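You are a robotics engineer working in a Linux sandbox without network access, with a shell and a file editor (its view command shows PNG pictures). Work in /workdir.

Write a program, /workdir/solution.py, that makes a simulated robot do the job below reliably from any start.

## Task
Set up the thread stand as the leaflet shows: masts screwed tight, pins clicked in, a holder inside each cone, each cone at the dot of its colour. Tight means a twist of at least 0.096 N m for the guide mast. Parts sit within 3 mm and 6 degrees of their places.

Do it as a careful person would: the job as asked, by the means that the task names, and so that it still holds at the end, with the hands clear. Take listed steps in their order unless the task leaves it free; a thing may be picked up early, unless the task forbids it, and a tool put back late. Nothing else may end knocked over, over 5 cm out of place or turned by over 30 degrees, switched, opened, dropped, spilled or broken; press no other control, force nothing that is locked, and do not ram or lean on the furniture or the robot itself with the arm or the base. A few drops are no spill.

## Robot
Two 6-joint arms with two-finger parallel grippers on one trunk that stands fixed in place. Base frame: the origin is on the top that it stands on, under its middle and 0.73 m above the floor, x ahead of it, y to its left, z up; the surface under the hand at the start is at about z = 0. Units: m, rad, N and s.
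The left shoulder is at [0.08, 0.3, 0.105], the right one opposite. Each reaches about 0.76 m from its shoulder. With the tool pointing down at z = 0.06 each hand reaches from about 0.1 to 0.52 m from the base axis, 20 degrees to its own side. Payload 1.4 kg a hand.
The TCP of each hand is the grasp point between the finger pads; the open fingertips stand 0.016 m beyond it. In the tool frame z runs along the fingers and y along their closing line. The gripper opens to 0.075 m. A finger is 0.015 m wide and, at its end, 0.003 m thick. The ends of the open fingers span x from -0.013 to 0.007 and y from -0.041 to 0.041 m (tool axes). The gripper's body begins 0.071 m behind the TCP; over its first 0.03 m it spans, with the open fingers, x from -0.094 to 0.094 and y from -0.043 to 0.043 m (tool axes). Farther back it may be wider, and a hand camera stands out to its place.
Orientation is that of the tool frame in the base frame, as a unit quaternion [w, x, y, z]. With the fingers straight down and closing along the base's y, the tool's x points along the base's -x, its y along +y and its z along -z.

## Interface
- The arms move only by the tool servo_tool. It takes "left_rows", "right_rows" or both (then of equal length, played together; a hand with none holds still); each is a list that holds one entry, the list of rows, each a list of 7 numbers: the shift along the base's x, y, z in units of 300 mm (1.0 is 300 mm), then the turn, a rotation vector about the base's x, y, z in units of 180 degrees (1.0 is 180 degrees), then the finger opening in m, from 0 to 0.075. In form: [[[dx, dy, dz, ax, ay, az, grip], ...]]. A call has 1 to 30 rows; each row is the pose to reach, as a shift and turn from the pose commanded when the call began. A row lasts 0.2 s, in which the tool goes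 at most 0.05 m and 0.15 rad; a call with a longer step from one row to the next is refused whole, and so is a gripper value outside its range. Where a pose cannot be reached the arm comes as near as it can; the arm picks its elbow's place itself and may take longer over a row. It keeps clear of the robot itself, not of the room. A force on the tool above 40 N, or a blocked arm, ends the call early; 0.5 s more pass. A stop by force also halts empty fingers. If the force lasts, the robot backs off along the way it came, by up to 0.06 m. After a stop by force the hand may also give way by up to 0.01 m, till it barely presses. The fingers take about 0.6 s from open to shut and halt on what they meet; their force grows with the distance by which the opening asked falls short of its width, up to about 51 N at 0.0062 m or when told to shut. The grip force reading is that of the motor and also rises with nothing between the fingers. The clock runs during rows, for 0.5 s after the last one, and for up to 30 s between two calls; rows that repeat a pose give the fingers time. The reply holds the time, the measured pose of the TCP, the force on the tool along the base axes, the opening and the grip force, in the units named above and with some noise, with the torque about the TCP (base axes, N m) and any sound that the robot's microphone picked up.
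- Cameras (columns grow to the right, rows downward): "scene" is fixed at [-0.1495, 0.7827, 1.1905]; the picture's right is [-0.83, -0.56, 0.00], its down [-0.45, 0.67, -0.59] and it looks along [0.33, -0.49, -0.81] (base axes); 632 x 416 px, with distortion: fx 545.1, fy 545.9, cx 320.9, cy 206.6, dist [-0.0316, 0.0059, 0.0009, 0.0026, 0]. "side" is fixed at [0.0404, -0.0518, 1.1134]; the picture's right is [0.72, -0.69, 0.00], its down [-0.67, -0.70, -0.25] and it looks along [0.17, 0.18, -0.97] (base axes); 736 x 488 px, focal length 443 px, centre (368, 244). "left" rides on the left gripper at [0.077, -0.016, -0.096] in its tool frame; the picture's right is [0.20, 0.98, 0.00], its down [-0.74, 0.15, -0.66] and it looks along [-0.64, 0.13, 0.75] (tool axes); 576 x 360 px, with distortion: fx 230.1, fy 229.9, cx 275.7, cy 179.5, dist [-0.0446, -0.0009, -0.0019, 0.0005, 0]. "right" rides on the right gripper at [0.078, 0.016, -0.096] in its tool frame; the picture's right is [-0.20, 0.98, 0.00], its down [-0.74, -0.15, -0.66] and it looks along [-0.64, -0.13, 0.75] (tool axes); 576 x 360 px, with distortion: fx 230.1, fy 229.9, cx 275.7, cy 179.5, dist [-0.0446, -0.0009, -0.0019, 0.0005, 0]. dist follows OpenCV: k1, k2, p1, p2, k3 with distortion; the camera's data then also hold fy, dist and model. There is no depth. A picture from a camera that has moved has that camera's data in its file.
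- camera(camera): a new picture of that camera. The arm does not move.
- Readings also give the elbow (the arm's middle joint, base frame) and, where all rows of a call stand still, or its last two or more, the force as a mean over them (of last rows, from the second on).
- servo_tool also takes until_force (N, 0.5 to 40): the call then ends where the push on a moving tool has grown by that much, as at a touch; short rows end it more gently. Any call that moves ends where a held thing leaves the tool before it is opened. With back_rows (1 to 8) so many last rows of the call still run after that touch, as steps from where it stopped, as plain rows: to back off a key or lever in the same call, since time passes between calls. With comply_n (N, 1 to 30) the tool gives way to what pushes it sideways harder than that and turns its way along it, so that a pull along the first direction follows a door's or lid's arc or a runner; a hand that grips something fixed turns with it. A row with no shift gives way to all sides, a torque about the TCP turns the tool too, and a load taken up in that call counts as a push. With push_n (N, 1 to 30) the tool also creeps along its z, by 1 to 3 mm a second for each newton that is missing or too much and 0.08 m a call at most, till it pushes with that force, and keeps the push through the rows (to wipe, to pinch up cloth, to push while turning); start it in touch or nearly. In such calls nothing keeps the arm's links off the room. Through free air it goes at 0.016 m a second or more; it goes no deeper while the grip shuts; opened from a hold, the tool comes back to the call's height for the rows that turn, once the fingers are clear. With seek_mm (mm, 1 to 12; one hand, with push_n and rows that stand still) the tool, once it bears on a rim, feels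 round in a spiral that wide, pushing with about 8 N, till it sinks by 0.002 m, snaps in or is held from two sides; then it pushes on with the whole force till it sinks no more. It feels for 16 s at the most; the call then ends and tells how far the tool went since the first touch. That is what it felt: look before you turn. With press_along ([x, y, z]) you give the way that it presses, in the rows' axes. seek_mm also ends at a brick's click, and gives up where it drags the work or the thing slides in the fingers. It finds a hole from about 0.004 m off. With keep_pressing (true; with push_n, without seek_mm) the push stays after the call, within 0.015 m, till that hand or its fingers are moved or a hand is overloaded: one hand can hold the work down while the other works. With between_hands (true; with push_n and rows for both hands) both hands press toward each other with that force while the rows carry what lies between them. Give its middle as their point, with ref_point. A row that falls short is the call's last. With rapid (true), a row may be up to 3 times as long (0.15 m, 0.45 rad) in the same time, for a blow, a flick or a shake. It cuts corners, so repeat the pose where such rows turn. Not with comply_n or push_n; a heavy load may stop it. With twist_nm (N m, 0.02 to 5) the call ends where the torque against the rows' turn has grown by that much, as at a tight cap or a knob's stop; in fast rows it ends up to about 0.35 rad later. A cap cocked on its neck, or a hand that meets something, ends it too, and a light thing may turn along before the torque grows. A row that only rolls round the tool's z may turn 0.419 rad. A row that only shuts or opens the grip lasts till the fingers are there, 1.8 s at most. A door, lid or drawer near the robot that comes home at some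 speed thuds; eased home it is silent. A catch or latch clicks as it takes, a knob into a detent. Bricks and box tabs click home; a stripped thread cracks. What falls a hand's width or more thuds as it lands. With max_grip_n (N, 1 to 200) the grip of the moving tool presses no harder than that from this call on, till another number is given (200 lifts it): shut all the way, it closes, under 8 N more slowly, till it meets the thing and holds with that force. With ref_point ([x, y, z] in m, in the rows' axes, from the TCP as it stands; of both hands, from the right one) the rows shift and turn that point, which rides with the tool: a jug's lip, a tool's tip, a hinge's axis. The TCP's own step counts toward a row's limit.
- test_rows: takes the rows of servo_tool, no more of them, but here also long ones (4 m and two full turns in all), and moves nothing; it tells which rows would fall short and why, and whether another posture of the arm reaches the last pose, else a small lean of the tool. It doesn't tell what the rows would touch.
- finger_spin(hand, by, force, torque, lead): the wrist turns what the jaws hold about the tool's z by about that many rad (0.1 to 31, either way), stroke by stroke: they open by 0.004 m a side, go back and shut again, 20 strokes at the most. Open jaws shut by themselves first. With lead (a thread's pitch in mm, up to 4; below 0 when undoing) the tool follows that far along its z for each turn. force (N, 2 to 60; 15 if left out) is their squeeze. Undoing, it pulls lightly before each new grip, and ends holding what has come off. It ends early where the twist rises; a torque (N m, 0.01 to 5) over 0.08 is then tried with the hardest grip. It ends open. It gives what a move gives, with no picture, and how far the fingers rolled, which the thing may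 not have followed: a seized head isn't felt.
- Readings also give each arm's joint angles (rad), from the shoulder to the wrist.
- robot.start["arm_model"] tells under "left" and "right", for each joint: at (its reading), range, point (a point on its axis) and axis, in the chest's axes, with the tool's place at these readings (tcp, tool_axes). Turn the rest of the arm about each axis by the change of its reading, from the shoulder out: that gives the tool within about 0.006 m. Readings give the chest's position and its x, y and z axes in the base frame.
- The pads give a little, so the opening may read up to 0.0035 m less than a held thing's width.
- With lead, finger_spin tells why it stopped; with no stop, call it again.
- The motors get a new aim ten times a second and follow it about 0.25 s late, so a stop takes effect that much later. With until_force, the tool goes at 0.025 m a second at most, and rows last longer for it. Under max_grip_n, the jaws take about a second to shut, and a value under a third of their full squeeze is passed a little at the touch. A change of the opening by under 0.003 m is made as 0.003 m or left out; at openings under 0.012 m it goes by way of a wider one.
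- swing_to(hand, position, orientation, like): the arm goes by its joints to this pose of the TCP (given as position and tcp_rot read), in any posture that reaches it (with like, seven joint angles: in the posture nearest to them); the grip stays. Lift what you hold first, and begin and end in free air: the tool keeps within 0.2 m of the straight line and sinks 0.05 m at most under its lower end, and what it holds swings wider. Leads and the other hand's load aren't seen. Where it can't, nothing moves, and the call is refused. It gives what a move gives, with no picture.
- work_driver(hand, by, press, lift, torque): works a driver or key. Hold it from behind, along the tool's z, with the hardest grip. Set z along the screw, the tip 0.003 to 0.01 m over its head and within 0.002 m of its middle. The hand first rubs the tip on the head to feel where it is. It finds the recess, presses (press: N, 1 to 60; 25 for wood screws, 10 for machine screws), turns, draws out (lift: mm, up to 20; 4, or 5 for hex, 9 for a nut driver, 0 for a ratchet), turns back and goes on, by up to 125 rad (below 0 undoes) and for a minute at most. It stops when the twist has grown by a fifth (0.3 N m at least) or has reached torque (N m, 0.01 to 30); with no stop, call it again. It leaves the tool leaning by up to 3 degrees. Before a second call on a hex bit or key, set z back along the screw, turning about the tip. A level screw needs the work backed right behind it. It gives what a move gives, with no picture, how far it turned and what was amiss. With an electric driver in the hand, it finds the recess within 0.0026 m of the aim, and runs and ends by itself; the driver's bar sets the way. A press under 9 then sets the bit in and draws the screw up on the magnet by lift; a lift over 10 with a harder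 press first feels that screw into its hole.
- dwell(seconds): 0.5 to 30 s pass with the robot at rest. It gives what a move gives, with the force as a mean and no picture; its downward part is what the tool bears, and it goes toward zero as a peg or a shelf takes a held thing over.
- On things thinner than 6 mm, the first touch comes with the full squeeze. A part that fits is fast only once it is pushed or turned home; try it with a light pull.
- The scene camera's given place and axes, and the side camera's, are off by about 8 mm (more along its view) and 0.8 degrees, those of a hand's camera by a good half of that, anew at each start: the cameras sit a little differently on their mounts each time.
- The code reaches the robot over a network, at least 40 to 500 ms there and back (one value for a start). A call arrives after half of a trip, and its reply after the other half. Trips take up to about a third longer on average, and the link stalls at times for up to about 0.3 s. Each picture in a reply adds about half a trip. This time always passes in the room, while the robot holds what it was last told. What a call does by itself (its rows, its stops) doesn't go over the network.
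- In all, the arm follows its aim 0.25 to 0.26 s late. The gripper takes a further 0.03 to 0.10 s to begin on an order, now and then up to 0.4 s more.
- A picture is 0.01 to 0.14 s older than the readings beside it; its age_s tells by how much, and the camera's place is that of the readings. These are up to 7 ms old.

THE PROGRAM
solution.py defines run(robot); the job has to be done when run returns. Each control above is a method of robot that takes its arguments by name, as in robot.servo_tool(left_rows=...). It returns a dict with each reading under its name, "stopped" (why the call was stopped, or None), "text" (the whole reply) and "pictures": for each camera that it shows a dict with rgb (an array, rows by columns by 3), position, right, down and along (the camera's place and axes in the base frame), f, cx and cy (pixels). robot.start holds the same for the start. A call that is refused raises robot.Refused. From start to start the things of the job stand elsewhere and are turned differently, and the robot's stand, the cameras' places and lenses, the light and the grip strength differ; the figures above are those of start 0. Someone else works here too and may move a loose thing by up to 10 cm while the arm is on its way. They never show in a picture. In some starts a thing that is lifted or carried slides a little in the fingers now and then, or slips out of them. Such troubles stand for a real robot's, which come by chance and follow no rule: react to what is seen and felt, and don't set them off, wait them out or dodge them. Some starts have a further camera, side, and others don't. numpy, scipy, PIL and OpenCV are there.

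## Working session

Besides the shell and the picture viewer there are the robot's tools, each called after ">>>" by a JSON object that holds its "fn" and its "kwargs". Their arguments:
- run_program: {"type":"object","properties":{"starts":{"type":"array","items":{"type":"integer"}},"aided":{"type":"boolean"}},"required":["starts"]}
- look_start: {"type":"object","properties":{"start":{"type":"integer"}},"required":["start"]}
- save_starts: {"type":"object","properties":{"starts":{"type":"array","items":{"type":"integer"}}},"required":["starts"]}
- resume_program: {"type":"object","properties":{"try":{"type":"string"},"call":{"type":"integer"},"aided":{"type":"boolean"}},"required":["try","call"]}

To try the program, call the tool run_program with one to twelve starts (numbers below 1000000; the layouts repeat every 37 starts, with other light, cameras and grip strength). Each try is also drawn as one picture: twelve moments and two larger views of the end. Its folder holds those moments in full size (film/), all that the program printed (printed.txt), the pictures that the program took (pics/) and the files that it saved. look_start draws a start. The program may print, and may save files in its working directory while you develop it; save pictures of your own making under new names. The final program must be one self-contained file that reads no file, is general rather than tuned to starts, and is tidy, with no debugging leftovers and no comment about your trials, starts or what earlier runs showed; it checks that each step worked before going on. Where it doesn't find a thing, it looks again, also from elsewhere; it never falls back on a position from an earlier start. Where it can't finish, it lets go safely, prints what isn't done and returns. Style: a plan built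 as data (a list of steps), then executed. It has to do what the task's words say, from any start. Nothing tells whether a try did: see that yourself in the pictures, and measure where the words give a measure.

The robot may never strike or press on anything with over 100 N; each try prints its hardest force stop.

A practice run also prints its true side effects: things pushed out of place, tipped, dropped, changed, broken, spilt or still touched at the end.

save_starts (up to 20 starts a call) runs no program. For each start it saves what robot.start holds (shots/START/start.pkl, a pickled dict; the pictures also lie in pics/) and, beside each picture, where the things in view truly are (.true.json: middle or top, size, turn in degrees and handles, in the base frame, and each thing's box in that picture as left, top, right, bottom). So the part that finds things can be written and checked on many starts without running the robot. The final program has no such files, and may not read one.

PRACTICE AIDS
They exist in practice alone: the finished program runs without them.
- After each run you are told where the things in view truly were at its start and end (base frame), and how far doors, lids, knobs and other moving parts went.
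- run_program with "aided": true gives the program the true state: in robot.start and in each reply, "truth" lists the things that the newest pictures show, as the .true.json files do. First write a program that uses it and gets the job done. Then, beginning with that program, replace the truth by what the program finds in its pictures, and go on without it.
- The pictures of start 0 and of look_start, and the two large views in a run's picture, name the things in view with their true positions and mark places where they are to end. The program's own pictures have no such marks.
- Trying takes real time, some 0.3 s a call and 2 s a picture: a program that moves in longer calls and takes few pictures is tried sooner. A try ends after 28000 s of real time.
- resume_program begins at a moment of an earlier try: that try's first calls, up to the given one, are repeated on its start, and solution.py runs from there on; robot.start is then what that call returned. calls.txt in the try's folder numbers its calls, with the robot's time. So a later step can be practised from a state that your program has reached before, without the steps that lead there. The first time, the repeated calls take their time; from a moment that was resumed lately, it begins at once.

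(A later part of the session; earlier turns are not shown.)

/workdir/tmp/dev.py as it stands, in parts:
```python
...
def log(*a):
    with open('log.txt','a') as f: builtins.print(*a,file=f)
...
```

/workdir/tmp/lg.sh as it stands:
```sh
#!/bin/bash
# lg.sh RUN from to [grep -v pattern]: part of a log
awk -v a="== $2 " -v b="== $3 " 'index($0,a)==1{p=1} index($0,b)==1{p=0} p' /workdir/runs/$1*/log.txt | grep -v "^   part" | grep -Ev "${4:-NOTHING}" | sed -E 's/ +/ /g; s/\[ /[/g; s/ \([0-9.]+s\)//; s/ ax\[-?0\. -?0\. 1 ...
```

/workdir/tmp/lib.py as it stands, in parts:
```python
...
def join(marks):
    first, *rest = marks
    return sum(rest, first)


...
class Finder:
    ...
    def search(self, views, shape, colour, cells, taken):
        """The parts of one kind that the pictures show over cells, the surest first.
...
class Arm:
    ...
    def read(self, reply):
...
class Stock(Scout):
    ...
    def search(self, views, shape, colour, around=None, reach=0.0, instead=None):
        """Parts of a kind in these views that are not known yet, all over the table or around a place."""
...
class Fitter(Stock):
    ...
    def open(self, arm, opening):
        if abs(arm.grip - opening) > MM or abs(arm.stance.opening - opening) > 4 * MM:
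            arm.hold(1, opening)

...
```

>>> {"fn": "run_program", "kwargs": {"starts": [50,62,73,38,45,40,42,57], "aided": true}}

```text
start 50: the program ran to its end; ended at 1459 s after 651 calls; force stops 0; side effects: none; picture: runs/032_start50/film.png
truly, at the start (base frame, m): thread stand base middle [0.29, 0.09, 0.025], turned -90.0 degrees; cone holder middle [0.255, -0.165, 0.023], turned -173.0 degrees; thread cone middle [0.514, 0.374, 0.052], turned 93.0 degrees; cone holder middle [0.104, -0.131, 0.014], turned -89.0 degrees; thread cone middle [0.224, 0.438, 0.052], turned -92.0 degrees; cone holder middle [0.192, -0.283, 0.023], turned -11.0 degrees; thread cone middle [0.269, 0.325, 0.052], turned 127.0 degrees; cone holder middle [0.319, -0.177, 0.023], turned 103.0 degrees; thread cone middle [0.501, 0.501, 0.052], turned -137.0 degrees; cone holder middle [0.347, -0.233, 0.023], turned 146.0 degrees; thread cone middle [0.35, 0.405, 0.052], turned -90.0 degrees; thread guide bar middle [0.41, 0.09, 0.021], turned -90.0 degrees; spool pin middle [0.44, -0.135, 0.043], turned -90.0 degrees; spool pin middle [0.44, -0.18, 0.043], turned -90.0 degrees; spool pin middle [0.44, -0.225, 0.043], turned -90.0 degrees; spool pin middle [0.44, -0.27, 0.043], turned -90.0 degrees
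truly, at the end (base frame, m): thread stand base middle [0.29, 0.09, 0.025], turned -90.0 degrees; cone holder middle [0.277, 0.226, 0.041], turned -85.0 degrees; thread cone middle [0.276, 0.225, 0.07], turned 123.0 degrees; cone holder middle [0.278, 0.09, 0.041], turned 104.0 degrees; thread cone middle [0.278, 0.16, 0.07], turned 134.0 degrees; cone holder middle [0.278, -0.045, 0.041], turned 173.0 degrees; thread cone middle [0.276, 0.091, 0.07], turned 22.0 degrees; cone holder middle [0.278, 0.158, 0.041], turned 88.0 degrees; thread cone middle [0.278, 0.024, 0.07], turned 132.0 degrees; cone holder middle [0.279, 0.022, 0.041], turned -153.0 degrees; thread cone middle [0.28, -0.045, 0.07], turned -16.0 degrees; thread guide bar middle [0.332, 0.09, 0.166], turned -90.0 degrees; spool pin middle [0.278, 0.226, 0.049], turned 0.0 degrees; spool pin middle [0.279, 0.158, 0.049], turned -91.0 degrees; spool pin middle [0.278, 0.09, 0.049], turned -73.0 degrees; spool pin middle [0.279, 0.022, 0.049], turned -136.0 degrees
t1459 undone [] calls 651 real 2729

start 62: the program ran to its end; ended at 1705 s after 739 calls; force stops 0; side effects: none; picture: runs/032_start62/film.png
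truly, at the start (base frame, m): thread stand base middle [0.29, 0.14, 0.025], turned -90.0 degrees; cone holder middle [0.169, -0.124, 0.014], turned 179.0 degrees; thread cone middle [0.474, 0.416, 0.052], turned -116.0 degrees; cone holder middle [0.204, -0.186, 0.023], turned 176.0 degrees; thread cone middle [0.219, 0.516, 0.052], turned -41.0 degrees; cone holder middle [0.254, -0.209, 0.023], turned 176.0 degrees; thread cone middle [0.256, 0.422, 0.052], turned 15.0 degrees; cone holder middle [0.352, -0.107, 0.023], turned -103.0 degrees; thread cone middle [0.417, 0.559, 0.052], turned -50.0 degrees; cone holder middle [0.316, -0.244, 0.023], turned 173.0 degrees; thread cone middle [0.35, 0.455, 0.052], turned -90.0 degrees; thread guide bar middle [0.41, 0.14, 0.021], turned -90.0 degrees; spool pin middle [0.44, -0.085, 0.043], turned -90.0 degrees; spool pin middle [0.44, -0.13, 0.043], turned -90.0 degrees; spool pin middle [0.44, -0.175, 0.043], turned -90.0 degrees; spool pin middle [0.44, -0.22, 0.043], turned -90.0 degrees
truly, at the end (base frame, m): thread stand base middle [0.291, 0.14, 0.025], turned -90.0 degrees; cone holder middle [0.279, 0.209, 0.041], turned -17.0 degrees; thread cone middle [0.277, 0.275, 0.07], turned -118.0 degrees; cone holder middle [0.279, 0.14, 0.041], turned -144.0 degrees; thread cone middle [0.28, 0.21, 0.07], turned -163.0 degrees; cone holder middle [0.278, 0.071, 0.041], turned -138.0 degrees; thread cone middle [0.278, 0.142, 0.07], turned -91.0 degrees; cone holder middle [0.278, 0.276, 0.041], turned -174.0 degrees; thread cone middle [0.277, 0.073, 0.07], turned -126.0 degrees; cone holder middle [0.316, -0.244, 0.023], turned 173.0 degrees; thread cone middle [0.35, 0.455, 0.052], turned -90.0 degrees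; thread guide bar middle [0.333, 0.139, 0.166], turned -90.0 degrees; spool pin middle [0.279, 0.276, 0.049], turned -1.0 degrees; spool pin middle [0.279, 0.208, 0.049], turned -106.0 degrees; spool pin middle [0.279, 0.14, 0.049], turned -77.0 degrees; spool pin middle [0.279, 0.072, 0.049], turned -78.0 degrees
t768 click a pin in (1 of 5): the pin does not find its seat
t954 click a pin in (5 of 5): the pin has slipped out of the fingers
t1007 click a pin in (5 of 5): the fingers did not close on the part
t1034 click a pin in (5 of 5): the fingers did not close on the part
t1060 click a pin in (5 of 5): the fingers did not close on the part
t1099 click a pin in (5 of 5): the fingers did not close on the part
t1144 click a pin in (5 of 5): the fingers did not close on the part
t1392 put a holder on its pin (5 of 5): what the holder goes on is not in its place
t1392 put a holder on its pin (5 of 5): what the holder goes on is not in its place
t1392 put a holder on its pin (5 of 5): what the holder goes on is not in its place
t1392 put a holder on its pin (5 of 5): what the holder goes on is not in its place
t1392 put a holder on its pin (5 of 5): what the holder goes on is not in its place
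t1392 put a holder on its pin (5 of 5): what the holder goes on is not in its place
t1392 put a cone at its dot (1 of 5): what the cone goes on is not in its place
t1392 put a cone at its dot (1 of 5): what the cone goes on is not in its place
t1392 put a cone at its dot (1 of 5): what the cone goes on is not in its place
t1392 put a cone at its dot (1 of 5): what the cone goes on is not in its place
t1392 put a cone at its dot (1 of 5): what the cone goes on is not in its place
t1392 put a cone at its dot (1 of 5): what the cone goes on is not in its place
t1535 put a cone at its dot (4 of 5): something is no longer where it was
t1705 undone ['click a pin in (5 of 5)', 'put a holder on its pin (5 of 5)', 'put a cone at its dot (1 of 5)'] calls 739 real 3331

start 73: the program ran to its end; ended at 1663 s after 740 calls; force stops 0; side effects: none; picture: runs/032_start73/film.png
truly, at the start (base frame, m): thread stand base middle [0.266, 0.052, 0.025], turned -74.0 degrees; cone holder middle [0.191, -0.195, 0.023], turned 142.0 degrees; thread cone middle [0.499, 0.355, 0.052], turned -169.0 degrees; cone holder middle [0.251, -0.211, 0.023], turned 139.0 degrees; thread cone middle [0.142, 0.459, 0.043], turned 53.0 degrees; cone holder middle [0.203, -0.278, 0.023], turned -46.0 degrees; thread cone middle [0.265, 0.335, 0.052], turned -90.0 degrees; cone holder middle [0.311, -0.208, 0.023], turned -28.0 degrees; thread cone middle [0.398, 0.476, 0.052], turned 125.0 degrees; cone holder middle [0.304, -0.279, 0.023], turned 167.0 degrees; thread cone middle [0.337, 0.372, 0.052], turned 122.0 degrees; thread guide bar middle [0.41, 0.09, 0.021], turned -90.0 degrees; spool pin middle [0.44, -0.135, 0.043], turned -90.0 degrees; spool pin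 middle [0.44, -0.18, 0.043], turned -90.0 degrees; spool pin middle [0.44, -0.225, 0.043], turned -90.0 degrees; spool pin middle [0.44, -0.27, 0.043], turned -90.0 degrees
truly, at the end (base frame, m): thread stand base middle [0.266, 0.052, 0.025], turned -74.0 degrees; cone holder middle [0.218, 0.179, 0.041], turned 38.0 degrees; thread cone middle [0.216, 0.179, 0.07], turned -108.0 degrees; cone holder middle [0.236, 0.115, 0.041], turned -145.0 degrees; thread cone middle [0.235, 0.116, 0.07], turned -112.0 degrees; cone holder middle [0.311, -0.087, 0.039], turned 47.0 degrees; thread cone middle [0.253, 0.047, 0.07], turned 164.0 degrees; cone holder middle [0.254, 0.048, 0.041], turned 2.0 degrees; thread cone middle [0.272, -0.018, 0.07], turned 66.0 degrees; cone holder middle [0.273, -0.017, 0.041], turned -147.0 degrees; thread cone middle [0.337, 0.372, 0.052], turned 122.0 degrees; thread guide bar middle [0.307, 0.064, 0.166], turned -74.0 degrees; spool pin middle [0.218, 0.18, 0.049], turned -134.0 degrees; spool pin middle [0.236, 0.114, 0.049], turned -63.0 degrees; spool pin middle [0.255, 0.048, 0.049], turned -118.0 degrees; spool pin middle [0.273, -0.017, 0.049], turned -120.0 degrees
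t519 screw a mast tight (2 of 2): the mast does not find its seat
t1118 put a holder on its pin (4 of 5): something is no longer where it was
t1289 put a holder on its pin (5 of 5): the holder has slipped out of the fingers
t1363 put a holder on its pin (5 of 5): the holder is no longer where it was
t1377 put a holder on its pin (5 of 5): no grasp brings the holder to its seat
t1377 put a holder on its pin (5 of 5): no grasp brings the holder to its seat
t1377 put a holder on its pin (5 of 5): no grasp brings the holder to its seat
t1377 put a holder on its pin (5 of 5): no grasp brings the holder to its seat
t1377 put a cone at its dot (1 of 5): what the cone goes on is not in its place
t1377 put a cone at its dot (1 of 5): what the cone goes on is not in its place
t1377 put a cone at its dot (1 of 5): what the cone goes on is not in its place
t1377 put a cone at its dot (1 of 5): what the cone goes on is not in its place
t1377 put a cone at its dot (1 of 5): what the cone goes on is not in its place
t1377 put a cone at its dot (1 of 5): what the cone goes on is not in its place
t1663 undone ['put a holder on its pin (5 of 5)', 'put a cone at its dot (1 of 5)'] calls 740 real 3325

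start 38: the simulator could not run this start; take another

start 45: the program did not end by itself; ended at 208 s after 74 calls; force stops 0; side effects: none; picture: runs/032_start45/film.png
truly, at the start (base frame, m): thread stand base middle [0.258, 0.257, 0.025], turned 92.0 degrees; cone holder middle [0.091, -0.111, 0.014], turned 73.0 degrees; thread cone middle [0.456, 0.412, 0.052], turned 2.0 degrees; cone holder middle [0.24, -0.125, 0.023], turned -90.0 degrees; thread cone middle [0.236, 0.575, 0.052], turned -15.0 degrees; cone holder middle [0.198, -0.223, 0.023], turned -155.0 degrees; thread cone middle [0.272, 0.494, 0.052], turned 76.0 degrees; cone holder middle [0.313, -0.066, 0.023], turned -58.0 degrees; thread cone middle [0.408, 0.696, 0.02], turned 7.0 degrees; cone holder middle [0.314, -0.195, 0.023], turned 31.0 degrees; thread cone middle [0.354, 0.547, 0.052], turned -50.0 degrees; thread guide bar middle [0.41, 0.19, 0.021], turned -90.0 degrees; spool pin middle [0.44, -0.035, 0.043], turned -90.0 degrees; spool pin middle [0.44, -0.08, 0.043], turned -90.0 degrees; spool pin middle [0.44, -0.125, 0.043], turned -90.0 degrees; spool pin middle [0.44, -0.17, 0.043], turned -90.0 degrees
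truly, at the end (base frame, m): thread stand base middle [0.258, 0.257, 0.025], turned 92.0 degrees; cone holder middle [0.091, -0.111, 0.014], turned 73.0 degrees; thread cone middle [0.456, 0.412, 0.052], turned 2.0 degrees; cone holder middle [0.24, -0.125, 0.023], turned -90.0 degrees; thread cone middle [0.236, 0.575, 0.052], turned -15.0 degrees; cone holder middle [0.198, -0.223, 0.023], turned -155.0 degrees; thread cone middle [0.272, 0.494, 0.052], turned 76.0 degrees; cone holder middle [0.313, -0.066, 0.023], turned -58.0 degrees; thread cone middle [0.408, 0.696, 0.02], turned 7.0 degrees; cone holder middle [0.314, -0.195, 0.023], turned 31.0 degrees; thread cone middle [0.354, 0.547, 0.052], turned -50.0 degrees; thread guide bar middle [0.41, 0.19, 0.021], turned -90.0 degrees; spool pin middle [0.44, -0.035, 0.043], turned -90.0 degrees; spool pin middle [0.44, -0.08, 0.043], turned -90.0 degrees; spool pin middle [0.44, -0.125, 0.043], turned -90.0 degrees; spool pin middle [0.44, -0.17, 0.043], turned -90.0 degrees

start 40: the program ran to its end; ended at 22 s after 6 calls; force stops 0; side effects: none; picture: runs/032_start40/film.png
truly, at the start (base frame, m): thread stand base middle [0.29, -0.21, 0.025], turned -90.0 degrees; cone holder middle [0.052, -0.423, 0.014], turned 63.0 degrees; thread cone middle [0.436, 0.046, 0.052], turned 22.0 degrees; cone holder middle [0.249, -0.545, 0.023], turned 25.0 degrees; thread cone middle [0.186, 0.128, 0.052], turned -156.0 degrees; cone holder middle [0.046, -0.525, 0.014], turned 157.0 degrees; thread cone middle [0.238, 0.035, 0.052], turned 18.0 degrees; cone holder middle [0.336, -0.471, 0.023], turned -117.0 degrees; thread cone middle [0.439, 0.216, 0.052], turned 47.0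 degrees; cone holder middle [0.322, -0.553, 0.023], turned 76.0 degrees; thread cone middle [0.333, 0.085, 0.052], turned 76.0 degrees; thread guide bar middle [0.41, -0.21, 0.021], turned -90.0 degrees; spool pin middle [0.44, -0.435, 0.043], turned -90.0 degrees; spool pin middle [0.44, -0.48, 0.043], turned -90.0 degrees; spool pin middle [0.44, -0.525, 0.043], turned -90.0 degrees; spool pin middle [0.44, -0.57, 0.043], turned -90.0 degrees
truly, at the end (base frame, m): thread stand base middle [0.29, -0.21, 0.025], turned -90.0 degrees; cone holder middle [0.052, -0.423, 0.014], turned 63.0 degrees; thread cone middle [0.436, 0.046, 0.052], turned 22.0 degrees; cone holder middle [0.249, -0.545, 0.023], turned 25.0 degrees; thread cone middle [0.186, 0.128, 0.052], turned -156.0 degrees; cone holder middle [0.046, -0.525, 0.014], turned 157.0 degrees; thread cone middle [0.238, 0.035, 0.052], turned 18.0 degrees; cone holder middle [0.336, -0.471, 0.023], turned -117.0 degrees; thread cone middle [0.439, 0.216, 0.052], turned 47.0 degrees; cone holder middle [0.322, -0.553, 0.023], turned 76.0 degrees; thread cone middle [0.333, 0.085, 0.052], turned 76.0 degrees; thread guide bar middle [0.41, -0.21, 0.021], turned -90.0 degrees; spool pin middle [0.44, -0.435, 0.043], turned -90.0 degrees; spool pin middle [0.44, -0.48, 0.043], turned -90.0 degrees; spool pin middle [0.44, -0.525, 0.043], turned -90.0 degrees; spool pin middle [0.44, -0.57, 0.043], turned -90.0 degrees
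at its dot (4 of 5): what the cone goes on is not in its place
t19 put a cone at its dot (4 of 5): what the cone goes on is not in its place
t19 put a cone at its dot (4 of 5): what the cone goes on is not in its place
t19 put a cone at its dot (4 of 5): what the cone goes on is not in its place
t19 put a cone at its dot (4 of 5): what the cone goes on is not in its place
t19 put a cone at its dot (4 of 5): what the cone goes on is not in its place
t19 put a cone at its dot (5 of 5): what the cone goes on is not in its place
t19 put a cone at its dot (5 of 5): what the cone goes on is not in its place
t19 put a cone at its dot (5 of 5): what the cone goes on is not in its place
t19 put a cone at its dot (5 of 5): what the cone goes on is not in its place
t19 put a cone at its dot (5 of 5): what the cone goes on is not in its place
t19 put a cone at its dot (5 of 5): what the cone goes on is not in its place
t19 put the guide bar on the masts (1 of 1): what the guide bar goes on is not in its place
t19 put the guide bar on the masts (1 of 1): what the guide bar goes on is not in its place
t19 put the guide bar on the masts (1 of 1): what the guide bar goes on is not in its place
t19 put the guide bar on the masts (1 of 1): what the guide bar goes on is not in its place
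t19 put the guide bar on the masts (1 of 1): what the guide bar goes on is not in its place
t19 put the guide bar on the masts (1 of 1): what the guide bar goes on is not in its place
t22 take the hands clear: the right arm finds no free way
t22 take the hands clear: the right arm finds no free way
t22 take the hands clear: the right arm finds no free way
t22 take the hands clear: the right arm finds no free way
t22 take the hands clear: the right arm finds no free way
t22 take the hands clear: the right arm finds no free way
t22 undone ['find the base plate and the parts', 'screw a mast tight (1 of 2)', 'screw a mast tight (2 of 2)', 'click a pin in (1 of 5)', 'click a pin in (2 of 5)', 'click a pin in (3 of 5)', 'click a pin in (4 of 5)', 'click a pin in (5 of 5)', 'put a holder on its pin (1 of 5)', 'put a holder on its pin (2 of 5)', 'put a holder on its pin (3 of 5)', 'put a holder on its pin (4 of 5)', 'put a holder on its pin (5 of 5)', 'put a cone at its dot (1 of 5)', 'put a cone at its dot (2 of 5)', 'put a cone at its dot (3 of 5)', 'put a cone at its dot (4 of 5)', 'put a cone at its dot (5 of 5)', 'put the guide bar on the masts (1 of 1)', 'take the hands clear'] calls 6 real 24

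start 42: the program ran to its end; ended at 1919 s after 805 calls; force stops 0; side effects: none; picture: runs/032_start42/film.png
truly, at the start (base frame, m): thread stand base middle [0.29, 0.09, 0.025], turned -90.0 degrees; cone holder middle [0.138, -0.167, 0.014], turned 117.0 degrees; thread cone middle [0.469, 0.322, 0.052], turned 37.0 degrees; cone holder middle [0.005, -0.19, 0.014], turned -131.0 degrees; thread cone middle [0.233, 0.46, 0.052], turned 45.0 degrees; cone holder middle [0.201, -0.284, 0.023], turned 33.0 degrees; thread cone middle [0.253, 0.318, 0.052], turned 87.0 degrees; cone holder middle [0.303, -0.155, 0.023], turned -93.0 degrees; thread cone middle [0.568, 0.486, 0.02], turned -57.0 degrees; cone holder middle [0.33, -0.26, 0.023], turned -90.0 degrees; thread cone middle [0.337, 0.432, 0.052], turned 14.0 degrees; thread guide bar middle [0.41, 0.09, 0.021], turned -90.0 degrees; spool pin middle [0.44, -0.135, 0.043], turned -90.0 degrees; spool pin middle [0.44, -0.18, 0.043], turned -90.0 degrees; spool pin middle [0.44, -0.225, 0.043], turned -90.0 degrees; spool pin middle [0.44, -0.27, 0.043], turned -90.0 degrees
truly, at the end (base frame, m): thread stand base middle [0.292, 0.089, 0.025], turned -90.0 degrees; cone holder middle [0.261, 0.101, 0.046], turned 166.0 degrees; thread cone middle [0.278, 0.224, 0.07], turned 55.0 degrees; cone holder middle [0.005, -0.19, 0.014], turned -131.0 degrees; thread cone middle [0.234, 0.46, 0.052], turned 45.0 degrees; cone holder middle [0.279, -0.047, 0.041], turned -155.0 degrees; thread cone middle [0.254, 0.318, 0.052], turned 87.0 degrees; thread cone middle [0.278, 0.023, 0.07], turned 129.0 degrees; thread cone middle [0.277, -0.048, 0.07], turned -31.0 degrees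; thread guide bar middle [0.334, 0.09, 0.166], turned -90.0 degrees; spool pin middle [0.28, 0.225, 0.049], turned 0.0 degrees; spool pin middle [0.28, 0.157, 0.049], turned -103.0 degrees; spool pin middle [0.28, 0.089, 0.049], turned -74.0 degrees; spool pin middle [0.279, 0.021, 0.049], turned -136.0 degrees; guide mast middle [0.334, 0.239, 0.102], turned -29.0 degrees; guide mast middle [0.333, -0.061, 0.102], turned -147.0 degrees
t1165 put a holder on its pin (2 of 5): the holder does not find its seat
t1214 put a holder on its pin (2 of 5): the holder does not find its seat
t1260 put a holder on its pin (2 of 5): the holder does not find its seat
t1312 put a holder on its pin (2 of 5): the holder does not find its seat
t1368 put a holder on its pin (2 of 5): the holder does not find its seat
t1425 put a holder on its pin (2 of 5): the holder does not find its seat
t1478 put a holder on its pin (3 of 5): the holder does not find its seat
t1813 put a cone at its dot (3 of 5): what the cone goes on is not in its place
t1813 put a cone at its dot (3 of 5): what the cone goes on is not in its place
t1813 put a cone at its dot (3 of 5): what the cone goes on is not in its place
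t1813 put a cone at its dot (3 of 5): what the cone goes on is not in its place
t1813 put a cone at its dot (3 of 5): what the cone goes on is not in its place
t1813 put a cone at its dot (3 of 5): what the cone goes on is not in its place
t1813 put a cone at its dot (4 of 5): what the cone goes on is not in its place
t1813 put a cone at its dot (4 of 5): what the cone goes on is not in its place
t1813 put a cone at its dot (4 of 5): what the cone goes on is not in its place
t1813 put a cone at its dot (4 of 5): what the cone goes on is not in its place
t1813 put a cone at its dot (4 of 5): what the cone goes on is not in its place
t1813 put a cone at its dot (4 of 5): what the cone goes on is not in its place
t1919 undone ['put a holder on its pin (2 of 5)', 'put a cone at its dot (3 of 5)', 'put a cone at its dot (4 of 5)'] calls 805 real 3820

start 57: the program ran to its end; ended at 1757 s after 782 calls; force stops 0; side effects: cs purple is still touched; picture: runs/032_start57/film.png
truly, at the start (base frame, m): thread stand base middle [0.293, 0.072, 0.025], turned 96.0 degrees; cone holder middle [0.258, -0.178, 0.023], turned -31.0 degrees; thread cone middle [0.48, 0.332, 0.052], turned 69.0 degrees; cone holder middle [0.201, -0.225, 0.023], turned -77.0 degrees; thread cone middle [0.198, 0.501, 0.052], turned -84.0 degrees; cone holder middle [0.14, -0.27, 0.014], turned -176.0 degrees; thread cone middle [0.239, 0.33, 0.052], turned 169.0 degrees; cone holder middle [0.347, -0.155, 0.023], turned 115.0 degrees; thread cone middle [0.443, 0.503, 0.052], turned 7.0 degrees; cone holder middle [0.353, -0.248, 0.023], turned -122.0 degrees; thread cone middle [0.363, 0.381, 0.052], turned 61.0 degrees; thread guide bar middle [0.41, 0.09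, 0.021], turned -90.0 degrees; spool pin middle [0.44, -0.135, 0.043], turned -90.0 degrees; spool pin middle [0.44, -0.18, 0.043], turned -90.0 degrees; spool pin middle [0.44, -0.225, 0.043], turned -90.0 degrees; spool pin middle [0.44, -0.27, 0.043], turned -90.0 degrees
truly, at the end (base frame, m): thread stand base middle [0.295, 0.07, 0.025], turned 95.0 degrees; cone holder middle [0.404, 0.35, 0.023], turned 19.0 degrees; thread cone middle [0.481, 0.331, 0.052], turned 69.0 degrees; cone holder middle [0.202, -0.226, 0.023], turned -77.0 degrees; thread cone middle [0.199, 0.5, 0.052], turned -84.0 degrees; cone holder middle [0.14, -0.27, 0.014], turned -176.0 degrees; thread cone middle [0.24, 0.329, 0.052], turned 169.0 degrees; cone holder middle [0.294, 0.207, 0.041], turned 122.0 degrees; thread cone middle [0.444, 0.502, 0.052], turned 7.0 degrees; cone holder middle [0.354, -0.249, 0.023], turned -122.0 degrees; thread cone middle [0.365, 0.38, 0.067], turned 61.0 degrees; thread guide bar middle [0.411, 0.089, 0.021], turned -90.0 degrees; spool pin middle [0.294, 0.207, 0.049], turned 20.0 degrees; spool pin middle [0.301, 0.139, 0.049], turned -70.0 degrees; spool pin middle [0.307, 0.072, 0.049], turned -100.0 degrees; spool pin middle [0.315, 0.002, 0.049], turned -131.0 degrees
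t in its place
t1732 put a cone at its dot (3 of 5): what the cone goes on is not in its place
t1732 put a cone at its dot (3 of 5): what the cone goes on is not in its place
t1732 put a cone at its dot (3 of 5): what the cone goes on is not in its place
t1732 put a cone at its dot (3 of 5): what the cone goes on is not in its place
t1732 put a cone at its dot (4 of 5): what the cone goes on is not in its place
t1732 put a cone at its dot (4 of 5): what the cone goes on is not in its place
t1732 put a cone at its dot (4 of 5): what the cone goes on is not in its place
t1732 put a cone at its dot (4 of 5): what the cone goes on is not in its place
t1732 put a cone at its dot (4 of 5): what the cone goes on is not in its place
t1732 put a cone at its dot (4 of 5): what the cone goes on is not in its place
t1757 put a cone at its dot (5 of 5): the left arm finds no free way
t1757 put a cone at its dot (5 of 5): the left arm finds no free way
t1757 put a cone at its dot (5 of 5): the left arm finds no free way
t1757 put a cone at its dot (5 of 5): the left arm finds no free way
t1757 put a cone at its dot (5 of 5): the left arm finds no free way
t1757 put a cone at its dot (5 of 5): the left arm finds no free way
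t1757 put the guide bar on the masts (1 of 1): the guide bar is no longer where it was
t1757 put the guide bar on the masts (1 of 1): no guide bar for this seat is found
t1757 put the guide bar on the masts (1 of 1): no guide bar for this seat is found
t1757 put the guide bar on the masts (1 of 1): no guide bar for this seat is found
t1757 put the guide bar on the masts (1 of 1): no guide bar for this seat is found
t1757 put the guide bar on the masts (1 of 1): no guide bar for this seat is found
t1757 take the hands clear: the left arm finds no free way
t1757 take the hands clear: the left arm finds no free way
t1757 take the hands clear: the left arm finds no free way
t1757 take the hands clear: the left arm finds no free way
t1757 take the hands clear: the left arm finds no free way
t1757 take the hands clear: the left arm finds no free way
t1757 undone ['put a holder on its pin (2 of 5)', 'put a holder on its pin (3 of 5)', 'put a holder on its pin (4 of 5)', 'put a holder on its pin (5 of 5)', 'put a cone at its dot (1 of 5)', 'put a cone at its dot (2 of 5)', 'put a cone at its dot (3 of 5)', 'put a cone at its dot (4 of 5)', 'put a cone at its dot (5 of 5)', 'put the guide bar on the masts (1 of 1)', 'take the hands clear'] calls 782 real 4156
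```

```bash
cd /workdir; cat > tmp/sum.py <<'E'
# per step: time, calls, pecks
import sys,re,glob
for d in sorted(glob.glob(f'/workdir/runs/{sys.argv[1]}*/log.txt')):
    out=[]; n=0; cur=None
    for l in open(d):
        if l.startswith('== '):
            if cur is not None: out.append(f'{cur}:{n}'+'!'*min(tr,9))
            cur=l.split()[1]; n=0; tr=0
        n+=' peck foot' in l
        if l.startswith('!!!') and 'goes on' not in l: tr+=1
    print(d.split('/')[-2],*out)
E
python3 tmp/sum.py 032; tmp/lg.sh 032_start42 9 10 '^  v[0-9]|first_leg|inspect|refind' | head -70
```

```text
032_start38 0:0 1:5
032_start40 0:0!!!!!! 1:0!!!!!! 2:0!!!!!! 3:0!!!!!! 4:0!!!!!! 5:0!!!!!! 6:0!!!!!! 7:0!!!!!! 8:0 9:0 10:0 11:0 12:0 13:0 14:0 15:0 16:0 17:0 18:0 19:0!!!!!!
032_start42 0:0 1:4 2:2 3:2 4:11 5:1 6:1 7:1 8:1 9:97!!!!!! 10:18! 11:1 12:1 13:1 14:1 15:0 16:0 17:1 18:3 19:0
032_start45
032_start50 0:0 1:1 2:4 3:5 4:4 5:1 6:1 7:1 8:6 9:2 10:17 11:10 12:1 13:1 14:2 15:7 16:2 17:1 18:1 19:0
032_start57 0:0 1:1 2:2 3:2 4:2 5:3 6:5 7:4 8:1 9:144!!!!!! 10:22!!!!!! 11:53!!!!!! 12:0!!!!!! 13:0 14:0 15:0 16:0 17:0!!!!!! 18:0!!!!!! 19:0!!!!!!
032_start62 0:0 1:6 2:5 3:42! 4:2 5:4 6:3 7:0!!!!!! 8:1 9:2 10:17 11:1 12:0 13:0 14:10 15:4 16:1! 17:13 18:1 19:0
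032_start73 0:0 1:1 2:9! 3:14 4:3 5:10 6:4 7:3 8:1 9:11 10:1 11:1! 12:28!!!!!! 13:0 14:5 15:7 16:1 17:2 18:3 19:0
== 9 put a holder on its pin (2 of 5) call 417 t1090 real 2008 cpu 101
 [419 t1097] pick left holder[135.5 -165. 0. ] s1.00
 watch -> holder[135.6 -165. 0. ] s1.00
 watch -> holder[137.3 -164.6 0. ] s1.00
 settle -> 1.5
 close -> w 23.9 of 20.3
 pick -> foot[0.5 0. 21. ] ax[-17.7 0. -98.4] w23.9
 [427 t1113] put left
 [428 t1118] regard foot[0.5 0. 21. ] ax[-17.7 0. -98.4] w23.9
 truth: held believed [-14.3 67.7 83.7] holder[-14. 67. 87.]t1 pin[-12. 68. 22.]t0
 regard -> foot[-3.5 0.2 21.3] ax[-16. 0.2 -98.7] w23.9
 peck foot [-12.3 70.7 52.3] aim [-11.9 68. 52. ] F [-1.1, -1.5, 4.4]
 glide foot [-9.5 68.2 51.9] aim [-12.2 69.9 45.3] F [0.8, -1.8, 11.0]
 peck foot [-10.5 66.8 52.2] aim [-11.4 66.4 47.9] F [1.7, -0.1, 9.0]
 peck foot [-13.8 65.8 52.3] aim [-13. 67.1 48.2] F [-1.1, 0.6, 7.6]
 peck foot [-11.3 69.8 52.1] aim [-12.2 68.5 48.3] F [-2.0, -1.7, 6.4]
 peck foot [-13.8 68.7 51.7] aim [-13.5 67.7 48.1] F [0.4, 0.6, 7.6]
 peck foot [-12.8 65.1 52.2] aim [-11.7 66.7 47.7] F [1.5, -1.0, 8.6]
 peck foot [-11.1 69.9 51.7] aim [-11.1 68.2 48.2] F [0.6, -1.0, 6.4]
 peck foot [-8.7 65.5 51.9] aim [-8.4 66.6 47.7] F [2.9, -0.5, 9.1]
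 peck foot [-11. 69.6 51.3] aim [-11.4 67.7 47.9] F [1.9, -0.7, 9.3]
 peck foot [-16.3 68.7 49.7] aim [-15.7 69.2 47.3] F [1.6, -0.4, 7.9]
 glide foot [-15.5 69.4 49.2] aim [-15.9 68.6 42.7] F [3.2, -1.1, 5.7]
 peck foot [-10.6 66. 50.2] aim [-11.4 67.1 45.2] F [2.0, -0.4, 10.0]
 peck foot [-7.5 69.7 50.8] aim [-8.4 68.7 46.2] F [1.0, -2.7, 10.4]
 peck foot [-15.6 72.1 47.9] aim [-15.8 71. 46.8] F [1.5, -0.9, 7.3]
 glide foot [-18.1 72.2 38.2] aim [-15.5 71.5 40.9] F [-0.8, 0.4, 1.0]
 glide foot [-18.8 72.8 23.6] aim [-14.9 70.9 26.2] F [-0.2, 0.8, 1.8]
 glide foot [-19.6 73.2 8.6] aim [-14.3 70.3 11.6] F [-0.9, 1.3, 2.5]
 glide foot [-19.9 72.8 4.1] aim [-13.8 69.8 -2.5] F [-0.1, -0.3, 10.3]
 glide foot [-19.5 73.2 3.9] aim [-13.8 69.8 -2.5] F [-0.2, 0.3, 12.2]
 peck foot [-19.9 72.6 3.7] aim [-12.3 67.3 -0.1] F [0.6, 1.2, 9.4]
 peck foot [-20.7 71.2 3.5] aim [-8.3 65. -0.3] F [1.6, 0.8, 11.0]
!!! put a holder on its pin (2 of 5): the holder does not find its seat
 [452 t1168] put left
 [453 t1169] regard foot[-3.5 0.2 21.3] ax[-16. 0.2 -98.7] w23.9
 truth: held believed [-12.4 69.5 83.3] holder[-21. 74. 84.]t38 pin[-10. 66. 22.]t5
 regard -> foot[-2.5 0.4 21.2] ax[-15.9 0.4 -98.7] w23.9
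 peck foot [-10.7 68.3 50.5] aim [-11.9 68. 52. ] F [0.0, 1.3, 3.0]
 glide foot [-10.3 67.2 48.9] aim [-11.1 68.2 43.5] F [1.0, -0.3, 7.7]
 peck foot [-13.7 66.3 47.3] aim [-13.5 68.1 44.9] F [2.4, 0.2, 7.0]
 glide foot [-16.6 68.9 41.1] aim [-13.6 66.8 40.3] F [0.1, 1.1, 1.4]
 glide foot [-18.8 70.5 27.1] aim [-13.4 67. 29.1] F [-2.4, -0.2, 3.7]
 glide foot [-19.6 71.3 15.2] aim [-13.1 67.2 15.1] F [-1.0, 0.7, 2.2]
 glide foot [-20.4 71.5 5.4] aim [-12.9 67.3 3.2] F [-1.0, 1.1, 7.0]
 glide foot [-20.2 71.6 5. ] aim [-12.8 67.4 -2.5] F [-0.6, -0.5, 10.8]
 peck foot [-19.7 73.1 4.9] aim [-11.9 69. 1. ] F [1.8, -1.5, 9.5]
 peck foot [-19.5 73.6 4.6] aim [-7.8 66.6 0.9] F [-0.5, 1.5, 9.3]
 peck foot [-20.4 71.7 4.5] aim [-6.6 63.9 0.6] F [-1.2, 3.1, 7.3]
 peck foot [-19.6 73.2 4.4] aim [-6.6 63.3 0.5] F [-1.2, -2.1, 9.9]
 peck foot [-21.7 69.7 4.3] aim [-6.6 63.3 0.4] F [0.0, 0.7, 10.7]
 peck foot [-20.8 71. 4.3] aim [-6.6 63.3 0.3] F [-2.5, -0.1, 9.4]
 peck foot [-20. 72.5 4.3] aim [-6.6 63.3 0.3] F [-1.6, -0.3, 9.2]
 peck foot [-19.6 73.2 4. ] aim [-6.6 63.3 0.3] F [0.1, -1.3, 11.4]
 peck foot [-19.7 73. 4.2] aim [-6.6 63.3 0. ] F [2.1, 0.3, 11.3]
 peck foot [-21.2 71.6 3.9] aim [-6.6 63.3 0.2] F [0.7, -0.1, 9.6]
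 peck foot [-19. 74.6 3.8] aim [-6.6 63.3 -0.1] F [0.3, 0.0, 10.3]
 peck foot [-20.3 72.3 3.7] aim [-6.6 63.3 -0.2] F [1.2, 0.3, 9.7]
 peck foot [-20.8 71.7 3.5] aim [-6.6 63.3 -0.3] F [-1.4, -0.5, 9.6]
!!! put a holder on its pin (2 of 5): the holder does not find its seat
 [476 t1216] put left
 [477 t1218] regard foot[-2.5 0.4 21.2] ax[-15.9 0.4 -98.7] w23.9
 truth: held believed [-12.9 69. 83.8] holder[-21. 73. 84.]t39 pin[-10. 66. 22.]t5
 regard -> foot[-2.5 0.6 21.2] ax[-15.6 0.6 -98.8] w23.9
 peck foot [-12. 68.8 51. ] aim [-11.9 68. 52. ] F [0.7, 0.0, 2.9]
 glide foot [-12.7 69.5 46.4] aim [-12. 68.5 44. ] F [0.2, 0.2, 5.6]
 glide foot [-17. 71.4 33.4] aim [-12. 68.5 34.4] F [-0.7, 1.2, 2.8]
 glide foot [-17.2 72.8 21.4] aim [-12. 68.4 21.4] F [0.3, 0.2, 3.5]
 glide foot [-19.1 72.3 9.1] aim [-11.9 68.3 9.4] F [0.2, 1.0, 3.5]
 glide foot [-19.5 72.3 5.1] aim [-11.9 68.3 -2.5] F [-0.1, 0.5, 10.7]
```

```bash
cd /workdir; cat > tmp/hs.py <<'E'
import sys,re,glob
nums=lambda s:[float(x) for x in re.findall(r'-?\d+\.?\d*',s)]
for d in sorted(glob.glob(f'/workdir/runs/{sys.argv[1]}*/log.txt')):
    L=open(d).read().split('\n')
    for i,l in enumerate(L):
        if re.search(r'\] pick \w+ '+sys.argv[2],l):
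            o=[d.split('/')[-2][-2:],l.split(' pick ')[1][0],'z%.0f'%nums(l.split(sys.argv[2])[1])[2]]; k=0; seen=0
            for m in L[i+1:i+70]:
                if '] pick' in m or m.startswith('==') : break
                if 'pick ->' in m: n=nums(m); o.append(f'foot {n[0]:.1f},{n[2]:.1f} ax{n[3]:.0f} w{n[6]}')
                if 'touch_off ->' in m and not k: n=nums(m); o.append(f'touch {n[2]:.1f}')
                if 'truth: held' in m and not seen and 'foot' in o[-1]+o[-2]:
                    n=nums(m); b=n[:3]; t=re.search(sys.argv[2]+r'(\[.*?\])t(\d+)',m); seen=1
                    if t: o.append('T-B '+','.join(f'{a-c:.1f}' for a,c in zip(nums(t[1]),b))+' t'+t[2])
                if 'regard ->' in m and not k: n=nums(m); o.append(f'reg {n[0]:.1f},{n[1]:.1f},{n[2]:.1f} ax{n[3]:.0f}')
                if 'peck foot' in m:
                    k+=1
                    if k==2: o.append(f'z2 {nums(m)[2]}')
            print(*o,'n',k)
E
python3 tmp/hs.py 032 holder; python3 tmp/hs.py 032 cone
```

```text
42 l z9 foot -6.1,23.5 ax16 w23.1 T-B -0.7,1.0,0.1 t1 reg -5.8,0.0,23.5 ax16 n 1
42 l z0 foot 0.5,21.0 ax-18 w23.9 T-B 0.3,-0.7,3.3 t1 reg -3.5,0.2,21.3 ax-16 z2 52.2 n 31
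42 r z9 foot -3.2,22.8 ax0 w23.5 T-B 0.3,-0.8,0.7 t1 reg -2.5,0.6,22.9 ax-0 n 1
42 r z9 foot 0.6,22.8 ax-17 w22.8 T-B -1.4,2.3,0.1 t0 reg -0.4,-0.1,23.1 ax-14 n 1
50 l z9 foot -6.0,25.1 ax18 w23.6 T-B -0.7,-0.1,5.4 t1 reg -6.8,-1.2,24.6 ax14 z2 49.9 n 6
50 r z9 foot 8.9,21.7 ax-51 w22.8 T-B 0.4,1.2,-0.5 t1 reg 8.5,0.1,22.0 ax-50 z2 52.8 n 2
50 l z0 foot -1.8,24.7 ax-1 w23.2 T-B 0.7,0.4,4.3 t1 reg -2.8,-0.0,24.7 ax-0 z2 50.9 n 17
50 r z9 foot -3.3,24.3 ax-0 w22.8 T-B 2.1,-0.4,-0.5 t1 reg -1.7,0.0,24.7 ax9 z2 55.5 n 10
50 r z9 foot -0.3,23.4 ax-17 w22.8 T-B -0.2,1.5,-1.0 t3 reg -0.2,0.2,23.4 ax-18 n 1
57 l z9 foot -7.7,20.8 ax34 w24.1 T-B -0.9,1.3,3.3 t1 reg -7.7,-0.1,20.8 ax34 n 1
57 l z9 foot 0.9,18.5 ax-34 w24.1 T-B 0.4,-0.2,0.6 t1 reg 1.9,0.1,18.2 ax-34 z2 55.4 n 41
62 l z9 foot -9.5,24.0 ax33 w22.6 T-B 1.4,-2.4,-0.3 t2 reg -7.7,-0.3,24.7 ax34 n 1
62 l z0 foot -1.4,24.2 ax-1 w23.2 T-B -2.2,0.6,0.8 t2 reg -0.1,0.4,24.0 ax9 z2 49.5 n 2
62 l z9 foot 5.7,23.2 ax-35 w22.7 T-B 1.7,-1.2,-0.3 t1 reg 3.6,0.1,23.9 ax-35 z2 57.0 n 17
62 r z9 foot 1.3,22.3 ax-18 w23.2 T-B -0.3,0.4,-0.5 t0 reg 1.5,0.1,22.4 ax-17 n 1
73 l z10 foot -5.1,23.5 ax17 w22.2 T-B 0.6,0.0,-4.1 t6 reg -3.3,-0.4,23.7 ax13 n 1
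73 r z9 foot 4.4,22.0 ax-35 w23.4 T-B -0.8,-0.6,0.4 t1 reg 4.6,0.1,22.0 ax-35 z2 55.7 n 11
73 r z9 foot 1.5,23.3 ax-18 w22.6 T-B -2.3,-1.7,-2.6 t1 reg 6.0,0.4,22.5 ax-18 n 1
73 r z9 n 0
73 r z9 foot 1.7,24.1 ax-18 w22.6 T-B 0.9,1.2,-0.5 t3 reg 0.8,0.4,24.3 ax-17 n 1
73 r z9 foot 1.0,23.6 ax-17 w22.8 T-B -0.9,0.8,0.6 t0 reg -0.1,0.2,23.8 ax-17 z2 55.7 n 28
42 l z9 foot 31.4,52.8 ax-57 w38.4 T-B -0.4,0.1,1.7 t1 reg 26.9,0.7,55.7 ax-54 n 1
42 l z24 foot 38.9,-22.6 ax-86 w38.5 T-B -0.2,0.6,1.0 t94 reg 34.2,0.0,-27.8 ax-78 n 0
42 l z33 foot 52.8,27.5 ax-91 w35.8 T-B -2.6,2.4,-3.6 t1 reg 53.2,0.3,31.6 ax-89 n 1
42 l z9 foot 31.5,53.0 ax-56 w37.9 T-B -1.1,0.2,2.9 t2 reg 25.8,1.0,58.7 ax-48 n 1
50 l z9 foot -17.8,62.9 ax26 w37.6 T-B -0.2,-0.9,2.6 t0 reg -20.2,0.6,62.2 ax28 n 1
50 l z10 foot 13.3,60.9 ax-31 w37.6 T-B -3.3,4.6,2.4 t3 reg 11.1,0.9,61.8 ax-23 z2 22.2 n 2
50 l z9 foot 14.7,61.6 ax-31 w37.6 T-B -0.3,0.7,2.0 t3 reg 10.6,-0.9,63.1 ax-23 z2 28.1 n 7
50 l z9 foot 17.7,60.8 ax-32 w37.6 T-B -0.4,-0.1,1.6 t1 reg 13.3,0.1,62.1 ax-30 z2 23.6 n 2
50 l z11 foot 31.6,54.2 ax-57 w37.4 T-B -3.0,-0.6,1.2 t2 reg 28.7,0.5,56.1 ax-53 n 1
57 l z9 foot -3.9,61.2 ax1 w37.7 n 0
62 l z10 foot 17.3,62.5 ax-30 w37.4 T-B -0.2,0.3,0.8 t3 reg 14.5,0.9,63.3 ax-28 z2 53.0 n 10
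62 l z9 foot 17.3,61.3 ax-32 w37.9 T-B 0.6,0.3,1.7 t1 reg 12.0,1.3,62.9 ax-25 z2 27.1 n 4
62 l z70 n 0
62 l z9 foot 16.7,61.7 ax-32 w37.8 T-B -0.6,1.6,0.9 t0 reg 14.1,1.1,62.7 ax-31 n 1
62 l z9 foot 31.0,52.6 ax-57 w37.7 T-B -2.2,0.1,-0.3 t0 reg 29.7,0.4,49.6 ax-49 z2 5.0 n 13
73 l z9 foot 16.4,59.2 ax-32 w38.1 T-B -0.9,1.3,2.3 t1 reg 12.4,1.2,60.7 ax-26 z2 27.1 n 5
73 l z9 foot 6.9,62.8 ax-17 w37.4 T-B 0.2,-0.7,1.0 t1 reg 1.2,0.5,63.4 ax-10 z2 27.7 n 7
73 l z0 foot 10.1,62.5 ax-19 w37.6 T-B 0.2,1.0,1.1 t1 reg 7.4,1.1,62.6 ax-18 n 1
73 l z10 foot 27.7,55.0 ax-51 w37.4 T-B -0.2,0.6,-1.7 t1 reg 26.9,0.8,55.6 ax-50 z2 24.0 n 2
```

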